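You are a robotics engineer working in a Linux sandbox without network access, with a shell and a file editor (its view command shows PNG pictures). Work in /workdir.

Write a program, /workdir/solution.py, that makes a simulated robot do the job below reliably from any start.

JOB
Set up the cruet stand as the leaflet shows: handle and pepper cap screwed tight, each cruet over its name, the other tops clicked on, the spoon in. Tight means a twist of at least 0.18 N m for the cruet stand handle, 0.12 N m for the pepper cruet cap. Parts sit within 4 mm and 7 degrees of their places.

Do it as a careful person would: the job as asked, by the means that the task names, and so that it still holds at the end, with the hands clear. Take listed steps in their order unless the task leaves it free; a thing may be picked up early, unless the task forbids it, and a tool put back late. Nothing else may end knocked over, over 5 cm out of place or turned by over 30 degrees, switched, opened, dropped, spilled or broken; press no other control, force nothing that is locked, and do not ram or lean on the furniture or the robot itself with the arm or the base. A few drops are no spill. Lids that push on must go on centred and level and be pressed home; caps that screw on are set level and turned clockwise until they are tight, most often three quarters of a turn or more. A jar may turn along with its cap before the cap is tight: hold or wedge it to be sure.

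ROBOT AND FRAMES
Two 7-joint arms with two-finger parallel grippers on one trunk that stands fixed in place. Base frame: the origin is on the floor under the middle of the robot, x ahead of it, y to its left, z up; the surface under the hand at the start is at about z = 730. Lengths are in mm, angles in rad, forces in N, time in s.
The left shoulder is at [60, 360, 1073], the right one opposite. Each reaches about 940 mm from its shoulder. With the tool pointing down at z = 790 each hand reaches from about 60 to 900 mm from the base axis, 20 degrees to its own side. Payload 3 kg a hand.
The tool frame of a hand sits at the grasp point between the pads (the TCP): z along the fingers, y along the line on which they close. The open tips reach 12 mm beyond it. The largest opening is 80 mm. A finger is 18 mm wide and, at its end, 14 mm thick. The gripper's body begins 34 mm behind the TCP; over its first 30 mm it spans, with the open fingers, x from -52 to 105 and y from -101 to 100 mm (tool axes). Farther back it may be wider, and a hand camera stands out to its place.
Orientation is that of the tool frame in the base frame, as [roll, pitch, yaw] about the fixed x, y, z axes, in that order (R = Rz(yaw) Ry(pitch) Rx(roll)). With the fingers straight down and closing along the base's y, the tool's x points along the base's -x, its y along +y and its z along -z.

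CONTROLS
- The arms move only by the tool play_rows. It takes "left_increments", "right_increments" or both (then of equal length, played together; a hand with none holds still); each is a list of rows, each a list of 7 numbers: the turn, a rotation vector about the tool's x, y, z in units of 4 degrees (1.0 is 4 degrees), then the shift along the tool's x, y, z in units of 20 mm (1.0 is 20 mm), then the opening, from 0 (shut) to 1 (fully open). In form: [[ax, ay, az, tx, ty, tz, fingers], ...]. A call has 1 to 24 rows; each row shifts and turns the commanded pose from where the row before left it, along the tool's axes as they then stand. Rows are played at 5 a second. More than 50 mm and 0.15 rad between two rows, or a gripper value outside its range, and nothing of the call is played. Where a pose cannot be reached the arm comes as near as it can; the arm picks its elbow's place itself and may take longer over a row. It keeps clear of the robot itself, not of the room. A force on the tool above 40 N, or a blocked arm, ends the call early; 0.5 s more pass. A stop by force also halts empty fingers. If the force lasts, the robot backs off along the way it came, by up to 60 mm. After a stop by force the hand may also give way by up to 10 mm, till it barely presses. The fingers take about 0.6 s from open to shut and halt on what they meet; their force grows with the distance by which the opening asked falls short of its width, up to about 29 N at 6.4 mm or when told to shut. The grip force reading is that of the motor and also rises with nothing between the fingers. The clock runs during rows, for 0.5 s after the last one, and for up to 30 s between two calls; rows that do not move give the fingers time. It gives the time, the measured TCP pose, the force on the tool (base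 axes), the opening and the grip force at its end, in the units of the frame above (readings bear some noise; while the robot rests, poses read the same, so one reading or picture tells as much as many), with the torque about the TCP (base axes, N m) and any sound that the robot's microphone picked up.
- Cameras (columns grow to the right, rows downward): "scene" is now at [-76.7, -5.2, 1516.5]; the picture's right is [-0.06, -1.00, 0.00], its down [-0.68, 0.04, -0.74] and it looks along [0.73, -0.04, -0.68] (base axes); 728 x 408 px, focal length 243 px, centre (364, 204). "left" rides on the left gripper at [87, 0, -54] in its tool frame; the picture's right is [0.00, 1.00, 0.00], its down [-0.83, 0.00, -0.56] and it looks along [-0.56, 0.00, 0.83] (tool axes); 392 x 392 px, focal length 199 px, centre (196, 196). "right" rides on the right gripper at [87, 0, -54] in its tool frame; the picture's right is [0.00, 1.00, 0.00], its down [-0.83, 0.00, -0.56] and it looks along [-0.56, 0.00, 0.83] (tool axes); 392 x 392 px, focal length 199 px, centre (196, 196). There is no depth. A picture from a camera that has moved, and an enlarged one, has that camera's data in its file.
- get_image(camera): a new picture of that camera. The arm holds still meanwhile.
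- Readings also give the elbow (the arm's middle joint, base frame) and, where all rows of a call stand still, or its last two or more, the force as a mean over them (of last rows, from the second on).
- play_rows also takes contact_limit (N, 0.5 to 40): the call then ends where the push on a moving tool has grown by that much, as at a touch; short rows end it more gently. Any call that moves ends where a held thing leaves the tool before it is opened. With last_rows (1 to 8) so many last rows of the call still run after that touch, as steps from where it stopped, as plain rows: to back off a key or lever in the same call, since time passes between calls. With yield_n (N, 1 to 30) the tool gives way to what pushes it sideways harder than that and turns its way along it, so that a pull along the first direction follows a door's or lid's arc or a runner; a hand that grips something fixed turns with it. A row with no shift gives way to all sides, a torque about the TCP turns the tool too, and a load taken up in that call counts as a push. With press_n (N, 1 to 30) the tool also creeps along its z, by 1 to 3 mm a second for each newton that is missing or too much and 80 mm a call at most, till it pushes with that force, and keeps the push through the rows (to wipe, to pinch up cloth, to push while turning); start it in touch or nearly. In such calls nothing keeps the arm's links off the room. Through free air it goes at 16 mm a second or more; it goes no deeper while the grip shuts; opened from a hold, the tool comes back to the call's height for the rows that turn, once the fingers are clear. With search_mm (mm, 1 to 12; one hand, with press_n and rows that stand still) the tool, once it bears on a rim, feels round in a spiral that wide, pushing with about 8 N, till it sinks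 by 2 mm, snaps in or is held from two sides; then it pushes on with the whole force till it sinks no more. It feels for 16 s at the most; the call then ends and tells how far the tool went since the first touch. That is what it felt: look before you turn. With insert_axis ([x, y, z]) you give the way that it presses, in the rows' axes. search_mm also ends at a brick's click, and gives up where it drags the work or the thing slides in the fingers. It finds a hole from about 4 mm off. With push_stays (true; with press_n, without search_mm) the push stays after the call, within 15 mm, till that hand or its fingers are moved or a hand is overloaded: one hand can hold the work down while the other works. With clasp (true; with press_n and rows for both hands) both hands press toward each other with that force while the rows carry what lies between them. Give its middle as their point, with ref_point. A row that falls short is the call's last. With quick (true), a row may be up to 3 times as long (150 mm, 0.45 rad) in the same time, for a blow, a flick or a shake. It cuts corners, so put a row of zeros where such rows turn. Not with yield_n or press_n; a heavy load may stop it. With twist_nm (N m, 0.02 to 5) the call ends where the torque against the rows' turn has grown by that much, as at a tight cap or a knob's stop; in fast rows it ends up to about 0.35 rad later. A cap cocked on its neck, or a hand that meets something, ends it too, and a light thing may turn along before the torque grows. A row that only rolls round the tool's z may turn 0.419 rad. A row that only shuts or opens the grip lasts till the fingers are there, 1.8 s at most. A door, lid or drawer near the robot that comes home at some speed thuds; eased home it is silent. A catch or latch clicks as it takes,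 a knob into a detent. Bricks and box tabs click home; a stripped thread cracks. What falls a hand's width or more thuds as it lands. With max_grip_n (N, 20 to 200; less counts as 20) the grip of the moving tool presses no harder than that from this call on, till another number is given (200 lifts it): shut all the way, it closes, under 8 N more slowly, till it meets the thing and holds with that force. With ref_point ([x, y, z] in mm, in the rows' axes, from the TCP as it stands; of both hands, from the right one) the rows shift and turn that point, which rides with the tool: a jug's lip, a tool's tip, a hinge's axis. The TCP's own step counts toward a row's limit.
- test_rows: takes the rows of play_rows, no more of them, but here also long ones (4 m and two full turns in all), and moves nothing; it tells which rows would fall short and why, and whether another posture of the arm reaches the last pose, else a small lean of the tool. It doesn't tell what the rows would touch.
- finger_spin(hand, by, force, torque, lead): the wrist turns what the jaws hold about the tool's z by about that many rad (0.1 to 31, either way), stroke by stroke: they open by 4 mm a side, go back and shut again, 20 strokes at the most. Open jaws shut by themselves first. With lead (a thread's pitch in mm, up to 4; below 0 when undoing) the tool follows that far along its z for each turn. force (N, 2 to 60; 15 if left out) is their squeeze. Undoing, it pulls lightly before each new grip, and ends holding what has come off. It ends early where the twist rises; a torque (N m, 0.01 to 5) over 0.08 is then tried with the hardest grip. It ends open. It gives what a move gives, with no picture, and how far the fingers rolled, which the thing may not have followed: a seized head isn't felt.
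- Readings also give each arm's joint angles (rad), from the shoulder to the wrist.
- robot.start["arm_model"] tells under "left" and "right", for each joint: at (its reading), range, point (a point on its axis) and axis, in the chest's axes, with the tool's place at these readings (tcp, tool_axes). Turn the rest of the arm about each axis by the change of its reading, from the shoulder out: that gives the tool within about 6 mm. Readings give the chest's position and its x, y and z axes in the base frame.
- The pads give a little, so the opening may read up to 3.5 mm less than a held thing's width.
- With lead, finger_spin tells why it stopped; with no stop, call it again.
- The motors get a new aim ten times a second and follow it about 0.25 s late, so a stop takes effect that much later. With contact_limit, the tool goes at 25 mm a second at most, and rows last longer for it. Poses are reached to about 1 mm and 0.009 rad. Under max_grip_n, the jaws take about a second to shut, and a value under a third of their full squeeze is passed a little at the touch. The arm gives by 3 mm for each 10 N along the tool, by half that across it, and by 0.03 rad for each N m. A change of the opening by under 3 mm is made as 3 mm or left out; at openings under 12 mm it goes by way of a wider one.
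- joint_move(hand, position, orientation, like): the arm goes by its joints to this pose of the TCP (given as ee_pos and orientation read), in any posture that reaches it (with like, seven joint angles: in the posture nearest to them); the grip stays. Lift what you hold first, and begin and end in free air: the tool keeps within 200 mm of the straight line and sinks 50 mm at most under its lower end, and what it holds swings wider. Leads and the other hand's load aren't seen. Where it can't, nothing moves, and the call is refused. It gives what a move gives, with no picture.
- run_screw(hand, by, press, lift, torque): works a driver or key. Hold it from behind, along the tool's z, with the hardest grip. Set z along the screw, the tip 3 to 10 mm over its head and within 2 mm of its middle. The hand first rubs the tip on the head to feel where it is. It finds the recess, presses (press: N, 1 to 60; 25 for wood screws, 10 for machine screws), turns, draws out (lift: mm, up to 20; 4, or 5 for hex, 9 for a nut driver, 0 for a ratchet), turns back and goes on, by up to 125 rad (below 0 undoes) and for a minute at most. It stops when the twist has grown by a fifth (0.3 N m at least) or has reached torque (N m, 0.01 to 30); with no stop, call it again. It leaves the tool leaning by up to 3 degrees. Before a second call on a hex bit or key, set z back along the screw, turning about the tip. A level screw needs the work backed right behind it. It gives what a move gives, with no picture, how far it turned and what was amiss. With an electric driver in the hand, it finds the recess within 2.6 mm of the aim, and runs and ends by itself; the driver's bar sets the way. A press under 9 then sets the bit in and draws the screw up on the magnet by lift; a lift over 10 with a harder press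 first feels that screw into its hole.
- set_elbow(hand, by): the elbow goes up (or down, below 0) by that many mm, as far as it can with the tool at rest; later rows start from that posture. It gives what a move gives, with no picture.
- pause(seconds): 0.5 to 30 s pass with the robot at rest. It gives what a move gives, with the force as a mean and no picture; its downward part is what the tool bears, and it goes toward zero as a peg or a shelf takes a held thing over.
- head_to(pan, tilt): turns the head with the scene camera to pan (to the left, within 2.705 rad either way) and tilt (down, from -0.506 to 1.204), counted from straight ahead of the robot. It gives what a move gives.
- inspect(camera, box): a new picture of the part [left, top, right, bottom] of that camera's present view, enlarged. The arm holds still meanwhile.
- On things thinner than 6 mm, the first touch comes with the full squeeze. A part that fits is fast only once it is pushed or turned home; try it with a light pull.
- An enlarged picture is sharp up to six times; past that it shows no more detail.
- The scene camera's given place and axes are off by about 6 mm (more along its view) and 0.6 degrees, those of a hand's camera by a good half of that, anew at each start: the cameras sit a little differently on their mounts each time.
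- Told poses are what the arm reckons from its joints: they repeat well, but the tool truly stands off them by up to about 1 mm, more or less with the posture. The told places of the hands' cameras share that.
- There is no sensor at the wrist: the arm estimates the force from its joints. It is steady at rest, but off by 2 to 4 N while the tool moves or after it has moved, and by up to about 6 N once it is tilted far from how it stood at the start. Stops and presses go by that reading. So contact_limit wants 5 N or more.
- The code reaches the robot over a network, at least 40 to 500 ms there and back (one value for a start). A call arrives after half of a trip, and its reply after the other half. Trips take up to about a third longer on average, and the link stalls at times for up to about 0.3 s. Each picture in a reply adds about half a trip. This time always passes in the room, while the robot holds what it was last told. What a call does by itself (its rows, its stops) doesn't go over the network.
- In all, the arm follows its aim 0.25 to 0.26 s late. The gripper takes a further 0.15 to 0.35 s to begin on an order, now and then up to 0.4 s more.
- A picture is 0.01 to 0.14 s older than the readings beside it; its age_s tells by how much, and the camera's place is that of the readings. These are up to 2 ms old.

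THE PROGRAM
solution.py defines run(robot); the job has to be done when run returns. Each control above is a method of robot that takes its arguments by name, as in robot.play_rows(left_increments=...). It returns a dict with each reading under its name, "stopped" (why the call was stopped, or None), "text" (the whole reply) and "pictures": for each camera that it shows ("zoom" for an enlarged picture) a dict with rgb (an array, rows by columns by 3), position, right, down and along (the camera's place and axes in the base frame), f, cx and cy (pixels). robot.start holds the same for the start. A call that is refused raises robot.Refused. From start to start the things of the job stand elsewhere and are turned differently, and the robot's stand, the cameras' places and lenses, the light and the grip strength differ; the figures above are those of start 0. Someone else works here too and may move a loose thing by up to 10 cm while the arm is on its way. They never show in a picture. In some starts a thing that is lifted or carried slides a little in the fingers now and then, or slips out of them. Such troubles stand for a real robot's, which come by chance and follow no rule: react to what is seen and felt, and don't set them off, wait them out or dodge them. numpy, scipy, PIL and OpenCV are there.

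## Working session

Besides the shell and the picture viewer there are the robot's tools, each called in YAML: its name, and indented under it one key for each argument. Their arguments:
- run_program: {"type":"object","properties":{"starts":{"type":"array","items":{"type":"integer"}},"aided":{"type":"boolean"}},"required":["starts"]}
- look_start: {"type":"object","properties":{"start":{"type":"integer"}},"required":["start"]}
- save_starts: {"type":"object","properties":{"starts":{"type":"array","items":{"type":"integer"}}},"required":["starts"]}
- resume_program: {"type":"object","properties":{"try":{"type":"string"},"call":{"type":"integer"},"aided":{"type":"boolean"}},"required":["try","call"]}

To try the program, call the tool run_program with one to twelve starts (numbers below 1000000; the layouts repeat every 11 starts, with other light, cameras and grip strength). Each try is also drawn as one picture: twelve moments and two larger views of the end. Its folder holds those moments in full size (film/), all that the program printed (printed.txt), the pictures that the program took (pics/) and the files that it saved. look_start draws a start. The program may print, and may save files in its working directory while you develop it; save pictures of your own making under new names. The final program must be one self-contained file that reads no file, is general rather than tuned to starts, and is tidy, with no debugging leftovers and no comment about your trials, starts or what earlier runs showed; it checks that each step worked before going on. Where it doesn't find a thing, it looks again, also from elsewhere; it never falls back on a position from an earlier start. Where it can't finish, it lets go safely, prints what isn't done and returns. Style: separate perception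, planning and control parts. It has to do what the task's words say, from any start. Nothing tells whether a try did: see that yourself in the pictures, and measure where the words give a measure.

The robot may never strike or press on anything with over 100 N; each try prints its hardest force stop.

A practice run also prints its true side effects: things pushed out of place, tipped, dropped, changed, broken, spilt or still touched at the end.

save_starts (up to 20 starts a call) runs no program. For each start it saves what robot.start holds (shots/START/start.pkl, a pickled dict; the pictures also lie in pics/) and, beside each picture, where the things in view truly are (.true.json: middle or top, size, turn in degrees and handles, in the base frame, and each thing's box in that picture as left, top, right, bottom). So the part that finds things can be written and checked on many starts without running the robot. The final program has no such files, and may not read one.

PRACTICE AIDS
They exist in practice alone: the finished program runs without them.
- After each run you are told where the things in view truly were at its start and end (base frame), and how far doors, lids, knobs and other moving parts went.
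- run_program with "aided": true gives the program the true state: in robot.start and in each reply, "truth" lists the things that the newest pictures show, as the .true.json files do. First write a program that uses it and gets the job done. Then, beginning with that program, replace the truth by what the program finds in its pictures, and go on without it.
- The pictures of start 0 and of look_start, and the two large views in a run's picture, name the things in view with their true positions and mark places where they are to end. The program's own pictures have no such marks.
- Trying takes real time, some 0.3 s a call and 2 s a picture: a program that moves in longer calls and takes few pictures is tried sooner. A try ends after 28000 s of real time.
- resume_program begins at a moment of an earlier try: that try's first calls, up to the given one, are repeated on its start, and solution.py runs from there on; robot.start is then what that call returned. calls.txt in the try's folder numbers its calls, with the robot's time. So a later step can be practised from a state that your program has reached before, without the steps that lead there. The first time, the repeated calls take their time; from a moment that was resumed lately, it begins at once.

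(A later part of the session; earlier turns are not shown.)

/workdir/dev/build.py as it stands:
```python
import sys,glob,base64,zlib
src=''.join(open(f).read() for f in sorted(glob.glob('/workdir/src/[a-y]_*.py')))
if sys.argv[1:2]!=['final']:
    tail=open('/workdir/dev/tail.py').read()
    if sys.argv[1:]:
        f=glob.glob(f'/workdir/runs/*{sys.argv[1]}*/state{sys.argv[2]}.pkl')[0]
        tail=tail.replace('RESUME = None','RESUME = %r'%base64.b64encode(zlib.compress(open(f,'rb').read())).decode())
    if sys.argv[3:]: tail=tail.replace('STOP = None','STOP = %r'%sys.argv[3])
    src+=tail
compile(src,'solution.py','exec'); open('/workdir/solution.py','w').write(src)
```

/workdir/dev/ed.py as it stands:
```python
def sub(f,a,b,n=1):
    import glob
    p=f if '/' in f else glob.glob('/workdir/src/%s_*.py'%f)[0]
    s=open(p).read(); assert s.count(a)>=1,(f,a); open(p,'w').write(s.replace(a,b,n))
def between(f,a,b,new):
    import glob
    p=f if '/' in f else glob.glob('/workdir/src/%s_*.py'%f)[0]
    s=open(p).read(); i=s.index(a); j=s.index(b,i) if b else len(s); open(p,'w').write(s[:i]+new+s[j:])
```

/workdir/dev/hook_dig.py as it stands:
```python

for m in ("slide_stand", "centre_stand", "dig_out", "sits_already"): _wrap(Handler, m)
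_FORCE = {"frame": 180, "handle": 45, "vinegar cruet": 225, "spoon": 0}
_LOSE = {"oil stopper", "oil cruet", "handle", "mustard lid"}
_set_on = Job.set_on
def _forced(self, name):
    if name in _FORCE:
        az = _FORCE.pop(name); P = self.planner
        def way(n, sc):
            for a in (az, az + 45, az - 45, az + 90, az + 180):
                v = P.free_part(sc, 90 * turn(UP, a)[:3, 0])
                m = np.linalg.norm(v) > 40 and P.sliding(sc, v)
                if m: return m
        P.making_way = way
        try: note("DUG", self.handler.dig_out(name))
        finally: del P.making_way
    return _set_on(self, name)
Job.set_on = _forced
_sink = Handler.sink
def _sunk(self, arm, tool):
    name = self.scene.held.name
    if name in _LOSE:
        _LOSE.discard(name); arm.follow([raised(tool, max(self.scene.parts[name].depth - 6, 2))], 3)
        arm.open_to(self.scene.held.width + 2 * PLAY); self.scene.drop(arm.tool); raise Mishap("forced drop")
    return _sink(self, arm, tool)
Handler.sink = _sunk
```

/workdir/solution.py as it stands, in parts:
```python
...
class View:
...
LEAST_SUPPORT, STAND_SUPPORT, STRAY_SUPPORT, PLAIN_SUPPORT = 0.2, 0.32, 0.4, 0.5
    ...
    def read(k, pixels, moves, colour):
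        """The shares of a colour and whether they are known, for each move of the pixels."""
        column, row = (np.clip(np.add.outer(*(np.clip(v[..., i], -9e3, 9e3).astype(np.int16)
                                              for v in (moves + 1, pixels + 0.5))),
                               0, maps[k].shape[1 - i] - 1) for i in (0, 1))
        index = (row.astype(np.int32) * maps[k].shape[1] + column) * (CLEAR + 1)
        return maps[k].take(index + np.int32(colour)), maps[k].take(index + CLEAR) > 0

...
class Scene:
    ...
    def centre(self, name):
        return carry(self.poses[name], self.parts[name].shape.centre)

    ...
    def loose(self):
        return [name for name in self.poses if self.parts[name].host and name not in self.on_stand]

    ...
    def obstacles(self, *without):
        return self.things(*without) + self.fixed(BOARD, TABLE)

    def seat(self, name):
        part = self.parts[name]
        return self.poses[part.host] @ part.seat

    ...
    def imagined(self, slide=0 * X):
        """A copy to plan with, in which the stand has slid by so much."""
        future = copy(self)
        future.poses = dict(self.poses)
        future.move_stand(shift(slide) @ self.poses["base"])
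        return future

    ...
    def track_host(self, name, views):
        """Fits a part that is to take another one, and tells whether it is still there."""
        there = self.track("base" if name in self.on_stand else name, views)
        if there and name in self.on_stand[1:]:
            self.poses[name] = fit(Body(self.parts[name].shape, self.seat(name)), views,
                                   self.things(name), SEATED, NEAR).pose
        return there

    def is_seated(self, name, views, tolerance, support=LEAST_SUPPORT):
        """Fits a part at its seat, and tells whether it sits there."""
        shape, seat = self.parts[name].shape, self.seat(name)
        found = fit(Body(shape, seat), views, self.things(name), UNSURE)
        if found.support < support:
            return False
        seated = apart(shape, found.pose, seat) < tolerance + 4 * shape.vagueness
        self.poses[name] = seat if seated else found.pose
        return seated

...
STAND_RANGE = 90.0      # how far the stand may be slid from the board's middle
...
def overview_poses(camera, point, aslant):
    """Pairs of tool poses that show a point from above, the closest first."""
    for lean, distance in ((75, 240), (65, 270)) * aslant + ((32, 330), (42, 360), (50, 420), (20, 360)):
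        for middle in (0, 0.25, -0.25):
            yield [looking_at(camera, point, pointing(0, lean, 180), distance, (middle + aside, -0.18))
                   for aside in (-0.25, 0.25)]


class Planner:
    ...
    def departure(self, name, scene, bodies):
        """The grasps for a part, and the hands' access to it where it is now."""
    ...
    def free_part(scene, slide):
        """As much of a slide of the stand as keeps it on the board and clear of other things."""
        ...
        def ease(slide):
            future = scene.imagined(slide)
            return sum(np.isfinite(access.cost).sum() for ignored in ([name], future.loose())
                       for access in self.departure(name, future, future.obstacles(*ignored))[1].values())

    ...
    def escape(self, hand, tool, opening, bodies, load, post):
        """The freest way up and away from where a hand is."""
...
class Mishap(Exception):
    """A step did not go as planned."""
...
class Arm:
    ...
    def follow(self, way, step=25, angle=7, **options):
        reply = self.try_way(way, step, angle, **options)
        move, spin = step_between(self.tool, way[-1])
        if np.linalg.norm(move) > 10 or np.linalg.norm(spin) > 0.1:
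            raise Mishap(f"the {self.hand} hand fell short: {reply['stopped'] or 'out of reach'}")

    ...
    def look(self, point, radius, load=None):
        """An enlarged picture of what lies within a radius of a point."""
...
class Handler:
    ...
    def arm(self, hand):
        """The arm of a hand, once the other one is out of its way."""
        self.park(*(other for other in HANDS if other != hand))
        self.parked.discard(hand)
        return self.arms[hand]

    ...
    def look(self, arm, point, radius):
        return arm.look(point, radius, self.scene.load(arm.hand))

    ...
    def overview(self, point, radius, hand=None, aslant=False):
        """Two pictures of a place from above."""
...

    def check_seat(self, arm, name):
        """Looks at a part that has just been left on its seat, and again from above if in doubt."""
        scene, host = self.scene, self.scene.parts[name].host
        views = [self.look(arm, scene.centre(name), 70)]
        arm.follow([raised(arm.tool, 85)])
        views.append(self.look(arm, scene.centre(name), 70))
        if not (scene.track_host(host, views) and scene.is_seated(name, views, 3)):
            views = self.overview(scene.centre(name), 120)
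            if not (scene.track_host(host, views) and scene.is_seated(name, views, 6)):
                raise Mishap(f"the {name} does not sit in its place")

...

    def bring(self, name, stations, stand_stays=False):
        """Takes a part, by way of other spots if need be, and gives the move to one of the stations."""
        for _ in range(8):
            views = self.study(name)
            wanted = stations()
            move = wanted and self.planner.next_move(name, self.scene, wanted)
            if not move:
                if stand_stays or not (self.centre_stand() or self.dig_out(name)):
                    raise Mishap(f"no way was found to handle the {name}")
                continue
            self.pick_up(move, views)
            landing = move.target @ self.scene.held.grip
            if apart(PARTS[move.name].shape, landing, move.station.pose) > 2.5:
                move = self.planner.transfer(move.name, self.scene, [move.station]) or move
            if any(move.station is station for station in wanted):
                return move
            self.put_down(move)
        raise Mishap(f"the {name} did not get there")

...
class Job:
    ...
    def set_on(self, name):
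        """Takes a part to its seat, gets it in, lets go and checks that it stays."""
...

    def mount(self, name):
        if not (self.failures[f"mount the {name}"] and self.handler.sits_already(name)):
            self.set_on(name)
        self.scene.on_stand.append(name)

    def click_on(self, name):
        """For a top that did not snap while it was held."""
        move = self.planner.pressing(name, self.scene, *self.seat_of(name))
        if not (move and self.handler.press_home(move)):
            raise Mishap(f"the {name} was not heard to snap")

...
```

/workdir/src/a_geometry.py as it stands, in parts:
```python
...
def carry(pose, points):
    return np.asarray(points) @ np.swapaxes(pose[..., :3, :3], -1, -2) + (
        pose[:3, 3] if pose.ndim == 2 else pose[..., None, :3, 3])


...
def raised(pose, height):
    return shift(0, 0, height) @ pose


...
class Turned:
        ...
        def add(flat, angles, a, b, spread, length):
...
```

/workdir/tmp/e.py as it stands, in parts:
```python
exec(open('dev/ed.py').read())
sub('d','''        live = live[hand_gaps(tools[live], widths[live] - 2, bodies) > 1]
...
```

run_program:
  starts: [139,140]
  aided: true

```text
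start 139: the program ran to its end; ended at 2247 s after 1262 calls; force stops 0; side effects: none; picture: runs/045_start139/film.png
truly, at the start (base frame, mm): cruet stand base middle [745.0, 40.0, 782.0], turned -90.0 degrees; cruet ring frame middle [871.0, -182.0, 752.0], turned -95.0 degrees; oil cruet middle [872.0, 253.0, 784.0], turned 96.0 degrees; vinegar cruet middle [746.0, 315.0, 784.0], turned -170.0 degrees; pepper cruet middle [795.0, 234.0, 777.0], turned 60.0 degrees; mustard cruet middle [890.0, 96.0, 774.0], turned -70.0 degrees; mustard spoon middle [632.0, -273.0, 751.0], turned -107.0 degrees; cruet stand handle middle [614.0, -200.0, 749.0], turned -92.0 degrees; oil stopper middle [629.0, -2.0, 752.0], turned -21.0 degrees; vinegar stopper middle [714.0, 192.0, 752.0], turned -1.0 degrees; pepper cruet cap middle [720.0, -305.0, 755.0], turned 131.0 degrees; mustard cruet lid middle [686.0, -226.0, 750.0], turned -138.0 degrees; green baize board middle [745.0, 40.0, 758.0], turned -90.0 degrees
truly, at the end (base frame, mm): cruet stand base middle [746.0, 40.0, 782.0], turned -82.0 degrees; cruet ring frame middle [746.0, 41.0, 797.0], turned -84.0 degrees; oil cruet middle [770.0, 72.0, 798.0], turned 44.0 degrees; vinegar cruet middle [719.0, 9.0, 798.0], turned 152.0 degrees; pepper cruet middle [777.0, 15.0, 791.0], turned 132.0 degrees; mustard cruet middle [715.0, 66.0, 788.0], turned -24.0 degrees; mustard spoon middle [715.0, 67.0, 822.0], turned 73.0 degrees; cruet stand handle middle [746.0, 40.0, 866.0], turned 96.0 degrees; oil stopper middle [770.0, 72.0, 847.0], turned 75.0 degrees; vinegar stopper middle [719.0, 9.0, 850.0], turned 1.0 degrees; pepper cruet cap middle [777.0, 15.0, 829.0], turned 43.0 degrees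; mustard cruet lid middle [715.0, 66.0, 822.0], turned -87.0 degrees
While trying to mount the vinegar stopper: the vinegar stopper is no longer where it was.

start 140: the program ran to its end; ended at 2496 s after 1308 calls; force stops 0; side effects: none; picture: runs/045_start140/film.png
truly, at the start (base frame, mm): cruet stand base middle [745.0, 40.0, 782.0], turned -90.0 degrees; cruet ring frame middle [785.0, -186.0, 752.0], turned 174.0 degrees; oil cruet middle [798.0, 400.0, 784.0], turned 116.0 degrees; vinegar cruet middle [543.0, 227.0, 747.0], turned -95.0 degrees; pepper cruet middle [884.0, 44.0, 777.0], turned 126.0 degrees; mustard cruet middle [880.0, 380.0, 774.0], turned 82.0 degrees; mustard spoon middle [674.0, -162.0, 751.0], turned -155.0 degrees; cruet stand handle middle [617.0, -270.0, 749.0], turned 150.0 degrees; oil stopper middle [731.0, 363.0, 752.0], turned -85.0 degrees; vinegar stopper middle [716.0, 197.0, 752.0], turned 9.0 degrees; pepper cruet cap middle [738.0, -315.0, 755.0], turned -105.0 degrees; mustard cruet lid middle [626.0, -128.0, 750.0], turned 78.0 degrees; green baize board middle [745.0, 40.0, 758.0], turned -90.0 degrees
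truly, at the end (base frame, mm): cruet stand base middle [744.0, 38.0, 782.0], turned -91.0 degrees; cruet ring frame middle [744.0, 38.0, 797.0], turned 178.0 degrees; oil cruet middle [773.0, 66.0, 798.0], turned 84.0 degrees; vinegar cruet middle [713.0, 12.0, 798.0], turned 150.0 degrees; pepper cruet middle [770.0, 9.0, 791.0], turned -162.0 degrees; mustard cruet middle [717.0, 67.0, 788.0], turned 57.0 degrees; mustard spoon middle [717.0, 67.0, 822.0], turned 77.0 degrees; cruet stand handle middle [744.0, 38.0, 866.0], turned 83.0 degrees; oil stopper middle [773.0, 66.0, 847.0], turned 94.0 degrees; vinegar stopper middle [713.0, 12.0, 850.0], turned 148.0 degrees; pepper cruet cap middle [770.0, 9.0, 829.0], turned 176.0 degrees; mustard cruet lid middle [717.0, 67.0, 822.0], turned 93.0 degrees
```

```bash
cd /workdir; grep -h SLANT runs/045*/log.txt | sort -k2,3 -s | cut -c1-130; grep -n -B12 "MISHAP" runs/045_start139/log.txt | cut -c1-200
```

```text
SLANT frame full 0.50 seen 2287 off 0.6 [246, 250] [592.6  97.3 845. ] az0 l75 r180
SLANT frame full 0.61 seen 2264 off 1.0 [277, 281] [592.1  97.2 846.3] az0 l75 r180
SLANT handle empty 0.14 seen 818 off 2.9 [254, 258] [590.5 -18.7 915.2] az0 l75 r180
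SLANT handle empty 0.21 seen 773 off 2.1 [285, 289] [591.5 -17.5 917.6] az0 l75 r180
SLANT handle full 0.44 seen 812 off 2.2 [322, 326] [595.5 -16.6 915.5] az-0 l75 r180
SLANT handle full 0.47 seen 807 off 1.9 [360, 364] [590.8 -17.7 916.1] az-0 l75 r180
SLANT mustard cruet empty 0.21 seen 481 off 0.8 [814, 818] [562.7 122.  837. ] az0 l75 r180
SLANT mustard cruet full 0.54 seen 482 off 1.9 [875, 879] [563.4 123.2 836.1] az-0 l75 r180
SLANT mustard cruet empty 0.24 seen 481 off 0.7 [889, 893] [564.5 125.7 839.4] az0 l75 r180
SLANT mustard cruet full 0.55 seen 479 off 1.2 [949, 953] [565.3 124.6 839.1] az0 l75 r180
SLANT mustard lid empty 0.18 seen 326 off 1.1 [1107, 1111] [561.5 121.8 871.5] az-0 l75 r180
SLANT mustard lid full 0.79 seen 321 off 1.1 [1172, 1176] [561.9 122.5 871.6] az0 l75 r180
SLANT mustard lid empty 0.19 seen 323 off 1.3 [1114, 1118] [563.5   9.5 873.6] az-0 l75 r180
SLANT mustard lid full 0.78 seen 324 off 0.8 [1179, 1183] [565.  124.5 873.4] az0 l75 r180
SLANT oil cruet empty 0.21 seen 530 off 2.6 [330, 334] [621.2 126.7 846.3] az-0 l75 r180
SLANT oil cruet full 0.54 seen 531 off 1.4 [673, 677] [618.3 128.4 846.7] az-0 l75 r180
SLANT oil cruet empty 0.22 seen 531 off 2.7 [374, 378] [620.3 123.8 848.6] az-0 l75 r180
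SLANT oil cruet full 0.51 seen 601 off 0.6 [722, 726] [633.8 172.1 839.1] az0 l75 r180
SLANT oil stopper empty 0.13 seen 241 off 1.9 [883, 887] [619.9  14.5 895.5] az-0 l75 r180
SLANT oil stopper full 0.62 seen 239 off 0.6 [944, 948] [617.5 129.3 894.2] az-0 l75 r180
SLANT oil stopper empty 0.13 seen 236 off 2.1 [957, 961] [620.6   7.9 896.5] az0 l75 r180
SLANT oil stopper full 0.62 seen 232 off 0.4 [1023, 1027] [621.  124.9 897.9] az-0 l75 r180
SLANT pepper cruet empty 0.13 seen 549 off 3.0 [740, 744] [625.5  72.2 848.1] az0 l75 r180
SLANT pepper cruet full 0.36 seen 533 off 1.3 [800, 804] [625.2 -44.3 847.1] az-0 l75 r180
SLANT pepper cruet empty 0.17 seen 579 off 3.1 [802, 806] [618.1 -48.8 850.1] az-0 l75 r180
SLANT pepper cruet full 0.42 seen 592 off 1.0 [875, 879] [618.4 -48.  848.8] az0 l75 r180
SLANT spoon empty 0.22 seen 167 off 0.2 [1180, 1184] [563.4   8.6 872. ] az-0 l75 r180
SLANT spoon empty 0.15 seen 166 off 0.7 [1187, 1191] [565.1   9.7 873.7] az0 l75 r180
SLANT spoon full 0.63 seen 167 off 0.5 [1247, 1251] [562.7 123.3 871.2] az-0 l75 r180
SLANT spoon full 0.64 seen 169 off 0.4 [1290, 1294] [564.9 123.7 874.4] az0 l75 r180
SLANT vinegar cruet empty 0.31 seen 664 off 1.9 [681, 685] [571.5  65.8 845.8] az0 l75 r180
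SLANT vinegar cruet full 0.54 seen 664 off 1.5 [732, 736] [571.4 -47.7 846.1] az-0 l75 r180
SLANT vinegar cruet empty 0.31 seen 668 off 1.9 [730, 734] [562.9  68.4 848.5] az-0 l75 r180
SLANT vinegar cruet full 0.55 seen 667 off 1.1 [794, 798] [562.8  68.1 848.8] az0 l75 r180
SLANT vinegar stopper empty 0.15 seen 229 off 2.1 [952, 956] [571.2  66.3 898.4] az-0 l75 r180
SLANT vinegar stopper full 0.70 seen 231 off 0.7 [1093, 1097] [566.3  65.4 898.4] az0 l75 r180
SLANT vinegar stopper empty 0.17 seen 229 off 2.0 [1031, 1035] [562.3 -46.1 900.2] az0 l75 r180
SLANT vinegar stopper full 0.70 seen 225 off 0.6 [1106, 1110] [561.8  69.1 901.2] az0 l75 r180
859-   find vinegar stopper True s0.71 err [ 1.1 -0.4 -0.9] t91/91 y173/-1@0
860-reach_for vinegar stopper left [714.  192.  758.9] az-8 l45 r180 -> [630.8 -39.5 761.1] az0 l1 r0 [1015s]
861-    965 play_ l 3  [627.  272.8 977.7] az0 l32 r180 F [1.2 0.2 2.5] Mz 0.08 w 53.5 q [ 2.4 -0.6  0.1 -2.5]  
862-    966 play_ l 8  [ 570.3  272.4 1099.8] az0 l32 r180 F [0.9 0.4 1.5] Mz 0.05 w 53.5 q [ 2.5 -0.2  0.4 -2.8]  
863-    967 joint l 0  [ 570.2  196.8 1100.3] az-8 l45 r180 F [ 0.7 -1.1  2.2] Mz 0.28 w 53.5 q [ 2.6 -0.6  0.1 -2.4]  
864-    970 play_ l 12  [679.8 196.7 879.1] az-8 l45 r180 F [0.  0.  3.5] Mz 0.04 w 53.5 q [ 2.  -2.3  0.2 -1.1]  
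865-    971 play_ l 1  [679.6 197.6 879.2] az-8 l45 r180 F [-0.5 -0.1  2.7] Mz 0.02 w 53.5 q [ 2.  -2.3  0.2 -1.1]  
866-    look 973 pic 172
867-   refit vinegar stopper True s0.71 err [ 0.4 -1.4 -0.9] t91/91 y173/-1@0
868-    974 play_ l 4  [678.4 196.2 794.4] az-8 l45 r180 F [ 0.  -1.7  2.3] Mz 0.22 w 53.5 q [ 1.9 -2.5  0.4 -0.9]  
869-    look 976 pic 173
870-   refit vinegar stopper False s0.03 err [-78.6  50.6  -0.9] t91/91 y173/-124@0
871:!!!!! MISHAP the vinegar stopper is no longer where it was
```

```bash
cd /workdir && export OMP_NUM_THREADS=1 OPENBLAS_NUM_THREADS=1 && python - <<'E'
exec(open('dev/ed.py').read())
between('f','    def check_seat(self','    def bring(self','''    def shows_seated(self, name, tolerance, support):
        """Whether two slanting pictures show a part at its seat."""
        scene, part = self.scene, self.scene.parts[name]
        views = self.overview(carry(scene.seat(name), part.shape.centre), 100, aslant=True)
        return scene.track_host(part.host, views) and scene.is_seated(name, views, tolerance, support)

    def check_seat(self, arm, name):
        """Looks at a part that has just been left on its seat, and again from elsewhere if in doubt."""
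        scene, host = self.scene, self.scene.parts[name].host
        views = [self.look(arm, scene.centre(name), 70)]
        arm.follow([raised(arm.tool, 85)])
        views.append(self.look(arm, scene.centre(name), 70))
        if not (scene.track_host(host, views) and scene.is_seated(name, views, 3, LEAST_SUPPORT)
                or self.shows_seated(name, 6, LEAST_SUPPORT)):
            raise Mishap(f"the {name} does not sit in its place")

''')
sub('c','def is_seated(self, name, views, tolerance, support=LEAST_SUPPORT):','def is_seated(self, name, views, tolerance, support):')
between('g','    def mount(self','    def click_on','''    def mount(self, name):
        """After a mishap the part may have dropped into place; less proof will do if it is lost."""
        support = STRAY_SUPPORT if name in self.scene.poses else STAND_SUPPORT
        if not (self.failures[f"mount the {name}"] and self.handler.shows_seated(name, 3, support)):
            self.set_on(name)
        self.scene.on_stand.append(name)

''')
sub('d','''    """Pairs of tool poses that show a point from above, the closest first."""
    for lean, distance in ((75, 240), (65, 270)) * aslant + ((32, 330), (42, 360), (50, 420), (20, 360)):''','''    """Pairs of tool poses that show a point from above, or if possible aslant; the closest first."""
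    slanting, steep = [(75, 240), (65, 270)], [(32, 330), (42, 360), (50, 420), (20, 360)]
    for lean, distance in slanting * aslant + steep:''')
sub('/workdir/dev/hook_dig.py','"sits_already"','"shows_seated"')
E
python dev/build.py final && awk 'length>105{print FILENAME": "FNR": "length}' solution.py; python - <<'E'
import ast,re
s=open('/workdir/solution.py').read(); t=ast.parse(s)
names=set()
for n in ast.walk(t):
    if isinstance(n,(ast.FunctionDef,ast.ClassDef)): names.add(n.name)
    elif isinstance(n,ast.Name) and isinstance(n.ctx,ast.Store): names.add(n.id)
    elif isinstance(n,ast.alias): names.add(n.asname or n.name)
    elif isinstance(n,ast.arg): names.add(n.arg)
print([n for n in names if len(re.findall(r'\b%s\b'%re.escape(n),s))<2])
E
python -m pyflakes solution.py 2>&1 | head; sed -n 1,60p src/a_geometry.py
```

```text
solution.py: 1504: 106
['__call__']
python3.13: No module named pyflakes
"""Sets up a cruet stand with two arms and their hand cameras.

The program has five parts: geometry and the shapes of the things, perception
(outlines of those shapes fitted to pictures), planning (grasps, put-down spots
and ways that keep clear of everything), control (the robot's calls) and the job
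itself.  Lengths are in mm, angles in degrees unless a name says otherwise, and
poses are 4 x 4 matrices in the base frame.
"""
from collections import Counter, namedtuple
from contextlib import suppress
from copy import copy
from functools import partial
from itertools import compress, islice, product, takewhile
from warnings import catch_warnings

import cv2
import numpy as np
from scipy.spatial.transform import Rotation

# =============================================================================
# Geometry
# =============================================================================

X, Y, UP = np.eye(3)


def unit(v):
    v = np.asarray(v, float)
    return v / (np.linalg.norm(v, axis=-1, keepdims=True) + 1e-12)


def dot(a, b):
    return (a * b).sum(-1)


def pose_of(rotation=np.eye(3), position=(0, 0, 0)):
    rotation, position = np.asarray(rotation), np.asarray(position)
    pose = np.zeros(np.broadcast_shapes(rotation.shape[:-2], position.shape[:-1]) + (4, 4))
    pose[..., :3, :3], pose[..., :3, 3], pose[..., 3, 3] = rotation, position, 1
    return pose


def shift(*vector):
    return pose_of(position=np.hstack(vector))


def turn(axis, angle, about=(0, 0, 0)):
    """The turn by an angle (or several) round an axis through a point."""
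    vector = np.multiply.outer(np.radians(angle), axis)
    rotation = Rotation.from_rotvec(vector).as_matrix()
    return pose_of(rotation, about - rotation @ np.asarray(about, float))


def inverse(pose):
    rotation = np.swapaxes(pose[..., :3, :3], -1, -2)
    return pose_of(rotation, -(rotation @ pose[..., :3, 3:])[..., 0])


def carry(pose, points):
    return np.asarray(points) @ np.swapaxes(pose[..., :3, :3], -1, -2) + (
```

```bash
cd /workdir && sed -n 1504p solution.py
```

```text
                       for access in self.departure(name, future, future.obstacles(*ignored))[1].values())
```

```bash
cd /workdir && export OMP_NUM_THREADS=1 OPENBLAS_NUM_THREADS=1 && python - <<'E'
exec(open('dev/ed.py').read())
between('d','        def ease(slide):','        slides = [self.free_part(scene, STAND_RANGE','''        def ease(slide):
            future = scene.imagined(slide)
            sources = [self.departure(name, future, future.obstacles(*ignored))[1]
                       for ignored in ([name], future.loose())]
            return sum(np.isfinite(source[hand].cost).sum() for source in sources for hand in source)

''')
E
python dev/build.py final && awk 'length>105{print FILENAME": "FNR": "length}' solution.py; cp solution.py /tmp/final_v2.py; rm -rf /tmp/src_v2; cp -r src /tmp/src_v2; wc solution.py
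```

```text
  2454  13991 122500 solution.py
```

run_program:
  starts: [141,142,143,144,145,146]

```text
start 141: the program ran to its end; ended at 2069 s after 1173 calls; force stops 0; side effects: none; picture: runs/046_start141/film.png
truly, at the start (base frame, mm): cruet stand base middle [746.0, -86.0, 782.0], turned -89.0 degrees; cruet ring frame middle [855.0, -362.0, 752.0], turned -162.0 degrees; oil cruet middle [793.0, 221.0, 784.0], turned 104.0 degrees; vinegar cruet middle [537.0, -10.0, 749.0], turned 90.0 degrees; pepper cruet middle [885.0, 81.0, 777.0], turned -5.0 degrees; mustard cruet middle [887.0, 242.0, 774.0], turned -154.0 degrees; mustard spoon middle [635.0, -260.0, 751.0], turned -76.0 degrees; cruet stand handle middle [640.0, -408.0, 749.0], turned 173.0 degrees; oil stopper middle [622.0, 164.0, 752.0], turned -102.0 degrees; vinegar stopper middle [752.0, 30.0, 752.0], turned 2.0 degrees; pepper cruet cap middle [739.0, -318.0, 755.0], turned -18.0 degrees; mustard cruet lid middle [687.0, -237.0, 751.0], turned -89.0 degrees; green baize board middle [746.0, -86.0, 758.0], turned -89.0 degrees
truly, at the end (base frame, mm): cruet stand base middle [744.0, -88.0, 782.0], turned -90.0 degrees; cruet ring frame middle [744.0, -88.0, 797.0], turned -180.0 degrees; oil cruet middle [772.0, -59.0, 798.0], turned 102.0 degrees; vinegar cruet middle [715.0, -116.0, 798.0], turned 19.0 degrees; pepper cruet middle [773.0, -115.0, 791.0], turned -167.0 degrees; mustard cruet middle [715.0, -60.0, 788.0], turned 169.0 degrees; mustard spoon middle [715.0, -60.0, 822.0], turned 99.0 degrees; cruet stand handle middle [744.0, -88.0, 866.0], turned 82.0 degrees; oil stopper middle [772.0, -59.0, 847.0], turned 83.0 degrees;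 vinegar stopper middle [715.0, -116.0, 850.0], turned -172.0 degrees; pepper cruet cap middle [773.0, -115.0, 829.0], turned 79.0 degrees; mustard cruet lid middle [715.0, -60.0, 822.0], turned -125.0 degrees
While trying to mount the mustard lid: the mustard lid lies otherwise than it seemed.

start 142: the program ran to its end; ended at 1879 s after 1036 calls; force stops 0; side effects: none; picture: runs/046_start142/film.png
truly, at the start (base frame, mm): cruet stand base middle [745.0, -10.0, 782.0], turned -90.0 degrees; cruet ring frame middle [795.0, -358.0, 752.0], turned 3.0 degrees; oil cruet middle [882.0, 257.0, 784.0], turned -143.0 degrees; vinegar cruet middle [627.0, 133.0, 784.0], turned -146.0 degrees; pepper cruet middle [894.0, -39.0, 777.0], turned 168.0 degrees; mustard cruet middle [768.0, 277.0, 774.0], turned -52.0 degrees; mustard spoon middle [619.0, -333.0, 751.0], turned -126.0 degrees; cruet stand handle middle [826.0, -185.0, 749.0], turned 2.0 degrees; oil stopper middle [616.0, 254.0, 752.0], turned 86.0 degrees; vinegar stopper middle [763.0, 102.0, 752.0], turned -95.0 degrees; pepper cruet cap middle [624.0, -214.0, 755.0], turned 54.0 degrees; mustard cruet lid middle [907.0, -186.0, 744.0], turned -121.0 degrees; green baize board middle [745.0, -10.0, 758.0], turned -90.0 degrees
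truly, at the end (base frame, mm): cruet stand base middle [747.0, -9.0, 782.0], turned -90.0 degrees; cruet ring frame middle [746.0, -9.0, 797.0], turned -1.0 degrees; oil cruet middle [775.0, 19.0, 798.0], turned 175.0 degrees; vinegar cruet middle [717.0, -37.0, 798.0], turned -171.0 degrees; pepper cruet middle [775.0, -38.0, 791.0], turned 155.0 degrees; mustard cruet middle [718.0, 20.0, 788.0], turned -68.0 degrees; mustard spoon middle [719.0, 20.0, 822.0], turned 80.0 degrees; cruet stand handle middle [747.0, -9.0, 866.0], turned 83.0 degrees; oil stopper middle [775.0, 19.0, 847.0], turned 99.0 degrees; vinegar stopper middle [717.0, -37.0, 850.0], turned 172.0 degrees; pepper cruet cap middle [775.0, -38.0, 829.0], turned -52.0 degrees; mustard cruet lid middle [718.0, 20.0, 822.0], turned 173.0 degrees
While trying to mount the spoon: the right hand lost what it held.

start 143: the program ran to its end; ended at 1820 s after 974 calls; force stops 0; side effects: none; picture: runs/046_start143/film.png
truly, at the start (base frame, mm): cruet stand base middle [741.0, -47.0, 782.0], turned -91.0 degrees; cruet ring frame middle [839.0, -381.0, 752.0], turned 88.0 degrees; oil cruet middle [793.0, 218.0, 784.0], turned -1.0 degrees; vinegar cruet middle [622.0, 205.0, 784.0], turned -77.0 degrees; pepper cruet middle [873.0, 84.0, 777.0], turned 131.0 degrees; mustard cruet middle [870.0, -26.0, 774.0], turned 7.0 degrees; mustard spoon middle [851.0, -253.0, 751.0], turned -92.0 degrees; cruet stand handle middle [665.0, -277.0, 749.0], turned 36.0 degrees; oil stopper middle [705.0, 306.0, 752.0], turned 164.0 degrees; vinegar stopper middle [765.0, 67.0, 752.0], turned -2.0 degrees; pepper cruet cap middle [753.0, -216.0, 755.0], turned 173.0 degrees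; mustard cruet lid middle [603.0, -395.0, 750.0], turned -141.0 degrees; green baize board middle [741.0, -47.0, 758.0], turned -91.0 degrees
truly, at the end (base frame, mm): cruet stand base middle [741.0, -47.0, 782.0], turned -94.0 degrees; cruet ring frame middle [742.0, -46.0, 797.0], turned 86.0 degrees; oil cruet middle [772.0, -20.0, 798.0], turned -14.0 degrees; vinegar cruet middle [711.0, -72.0, 798.0], turned -116.0 degrees; pepper cruet middle [768.0, -78.0, 791.0], turned -70.0 degrees; mustard cruet middle [715.0, -16.0, 788.0], turned 29.0 degrees; mustard spoon middle [715.0, -16.0, 822.0], turned 62.0 degrees; cruet stand handle middle [741.0, -47.0, 866.0], turned 96.0 degrees; oil stopper middle [772.0, -20.0, 847.0], turned 78.0 degrees; vinegar stopper middle [711.0, -72.0, 850.0], turned -132.0 degrees; pepper cruet cap middle [768.0, -78.0, 829.0], turned 174.0 degrees; mustard cruet lid middle [715.0, -16.0, 822.0], turned -130.0 degrees

start 144: the program ran to its end; ended at 2249 s after 1117 calls; force stops 0; side effects: none; picture: runs/046_start144/film.png
truly, at the start (base frame, mm): cruet stand base middle [758.0, 14.0, 782.0], turned -87.0 degrees; cruet ring frame middle [876.0, -281.0, 752.0], turned -63.0 degrees; oil cruet middle [683.0, 438.0, 747.0], turned 9.0 degrees; vinegar cruet middle [754.0, 251.0, 784.0], turned 121.0 degrees; pepper cruet middle [878.0, -8.0, 777.0], turned -109.0 degrees; mustard cruet middle [886.0, 91.0, 774.0], turned 139.0 degrees; mustard spoon middle [766.0, -240.0, 751.0], turned -153.0 degrees; cruet stand handle middle [805.0, -170.0, 749.0], turned -13.0 degrees; oil stopper middle [630.0, 352.0, 752.0], turned 63.0 degrees; vinegar stopper middle [700.0, 136.0, 752.0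], turned 90.0 degrees; pepper cruet cap middle [660.0, -314.0, 755.0], turned 96.0 degrees; mustard cruet lid middle [638.0, -153.0, 750.0], turned 84.0 degrees; green baize board middle [758.0, 14.0, 758.0], turned -87.0 degrees
truly, at the end (base frame, mm): cruet stand base middle [760.0, 14.0, 782.0], turned -89.0 degrees; cruet ring frame middle [759.0, 13.0, 797.0], turned -89.0 degrees; oil cruet middle [788.0, 43.0, 798.0], turned 112.0 degrees; vinegar cruet middle [730.0, -14.0, 798.0], turned 83.0 degrees; pepper cruet middle [788.0, -14.0, 791.0], turned -108.0 degrees; mustard cruet middle [732.0, 42.0, 788.0], turned 148.0 degrees; mustard spoon middle [731.0, 42.0, 822.0], turned 65.0 degrees; cruet stand handle middle [760.0, 14.0, 866.0], turned 102.0 degrees; oil stopper middle [788.0, 43.0, 847.0], turned 98.0 degrees; vinegar stopper middle [730.0, -14.0, 850.0], turned 174.0 degrees; pepper cruet cap middle [788.0, -14.0, 829.0], turned -28.0 degrees; mustard cruet lid middle [732.0, 42.0, 822.0], turned 106.0 degrees

start 145: the program ran to its end; ended at 2551 s after 1339 calls; force stops 0; side effects: none; picture: runs/046_start145/film.png
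truly, at the start (base frame, mm): cruet stand base middle [725.0, 91.0, 782.0], turned -90.0 degrees; cruet ring frame middle [783.0, -241.0, 752.0], turned -143.0 degrees; oil cruet middle [844.0, 43.0, 784.0], turned 103.0 degrees; vinegar cruet middle [735.0, 331.0, 784.0], turned 99.0 degrees; pepper cruet middle [783.0, 421.0, 777.0], turned -152.0 degrees; mustard cruet middle [916.0, 256.0, 755.0], turned 85.0 degrees; mustard spoon middle [625.0, -69.0, 751.0], turned 53.0 degrees; cruet stand handle middle [677.0, -177.0, 749.0], turned 95.0 degrees; oil stopper middle [610.0, 251.0, 752.0], turned 103.0 degrees; vinegar stopper middle [767.0, 191.0, 752.0], turned 171.0 degrees; pepper cruet cap middle [698.0, -96.0, 755.0], turned -156.0 degrees; mustard cruet lid middle [882.0, -68.0, 746.0], turned -102.0 degrees; green baize board middle [725.0, 91.0, 758.0], turned -90.0 degrees
truly, at the end (base frame, mm): cruet stand base middle [726.0, 89.0, 782.0], turned -91.0 degrees; cruet ring frame middle [726.0, 90.0, 797.0], turned -92.0 degrees; oil cruet middle [754.0, 118.0, 798.0], turned 37.0 degrees; vinegar cruet middle [695.0, 62.0, 798.0], turned 78.0 degrees; pepper cruet middle [752.0, 61.0, 791.0], turned -124.0 degrees; mustard cruet middle [697.0, 119.0, 788.0], turned 19.0 degrees; mustard spoon middle [697.0, 119.0, 822.0], turned 62.0 degrees; cruet stand handle middle [726.0, 89.0, 866.0], turned 86.0 degrees; oil stopper middle [754.0, 118.0, 847.0], turned 86.0 degrees; vinegar stopper middle [695.0, 62.0, 850.0], turned -141.0 degrees; pepper cruet cap middle [752.0, 61.0, 829.0], turned 107.0 degrees; mustard cruet lid middle [697.0, 119.0, 822.0], turned -146.0 degrees
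While trying to mount the oil cruet: the left hand lost what it held.
While trying to mount the mustard cruet: the right hand lost what it held.
While trying to mount the spoon: the left hand lost what it held.

start 146: the program ran to its end; ended at 2100 s after 1147 calls; force stops 0; side effects: none; picture: runs/046_start146/film.png
truly, at the start (base frame, mm): cruet stand base middle [745.0, 40.0, 782.0], turned -90.0 degrees; cruet ring frame middle [838.0, -301.0, 752.0], turned -107.0 degrees; oil cruet middle [763.0, 271.0, 784.0], turned 169.0 degrees; vinegar cruet middle [659.0, 330.0, 784.0], turned -105.0 degrees; pepper cruet middle [850.0, 394.0, 777.0], turned -144.0 degrees; mustard cruet middle [789.0, 341.0, 774.0], turned -179.0 degrees; mustard spoon middle [779.0, -145.0, 751.0], turned -63.0 degrees; cruet stand handle middle [901.0, -158.0, 745.0], turned 133.0 degrees; oil stopper middle [636.0, 104.0, 752.0], turned -135.0 degrees; vinegar stopper middle [701.0, 165.0, 752.0], turned -25.0 degrees; pepper cruet cap middle [719.0, -201.0, 755.0], turned 6.0 degrees; mustard cruet lid middle [718.0, -296.0, 750.0], turned 123.0 degrees; green baize board middle [745.0, 40.0, 758.0], turned -90.0 degrees
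truly, at the end (base frame, mm): cruet stand base middle [745.0, 40.0, 782.0], turned -90.0 degrees; cruet ring frame middle [745.0, 41.0, 797.0], turned -91.0 degrees; oil cruet middle [773.0, 69.0, 798.0], turned 111.0 degrees; vinegar cruet middle [715.0, 13.0, 798.0], turned -123.0 degrees; pepper cruet middle [774.0, 12.0, 791.0], turned -118.0 degrees; mustard cruet middle [717.0, 70.0, 788.0], turned 150.0 degrees; mustard spoon middle [717.0, 70.0, 822.0], turned 80.0 degrees; cruet stand handle middle [745.0, 40.0, 866.0], turned 88.0 degrees; oil stopper middle [773.0, 69.0, 847.0], turned 64.0 degrees; vinegar stopper middle [715.0, 13.0, 850.0], turned 174.0 degrees; pepper cruet cap middle [773.0, 12.0, 829.0], turned -96.0 degrees; mustard cruet lid middle [717.0, 70.0, 822.0], turned -35.0 degrees
While trying to set the cap on: the pepper cap is no longer where it was.
```

```bash
cd /workdir; ls runs/046_start145 runs/046_start145/film; cat runs/046_start145/printed.txt; head -5 runs/046_start145/calls.txt | cut -c1-250; grep -c . runs/046_start145/calls.txt
```

```text
runs/046_start145:
calls.txt
film
film.png
pics
printed.txt
solution.py

runs/046_start145/film:
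00_0s.png
01_52s.png
02_124s.png
03_208s.png
04_356s.png
05_546s.png
06_849s.png
07_1049s.png
08_1300s.png
09_1606s.png
10_2080s.png
11_2551s.png
While trying to mount the oil cruet: the left hand lost what it held.
While trying to mount the mustard cruet: the right hand lost what it held.
While trying to mount the spoon: the left hand lost what it held.
1 1.2 s play_rows
2 6.2 s joint_move
3 7.4 s pause
4 8.6 s pause
5 8.7 s inspect
1338
```

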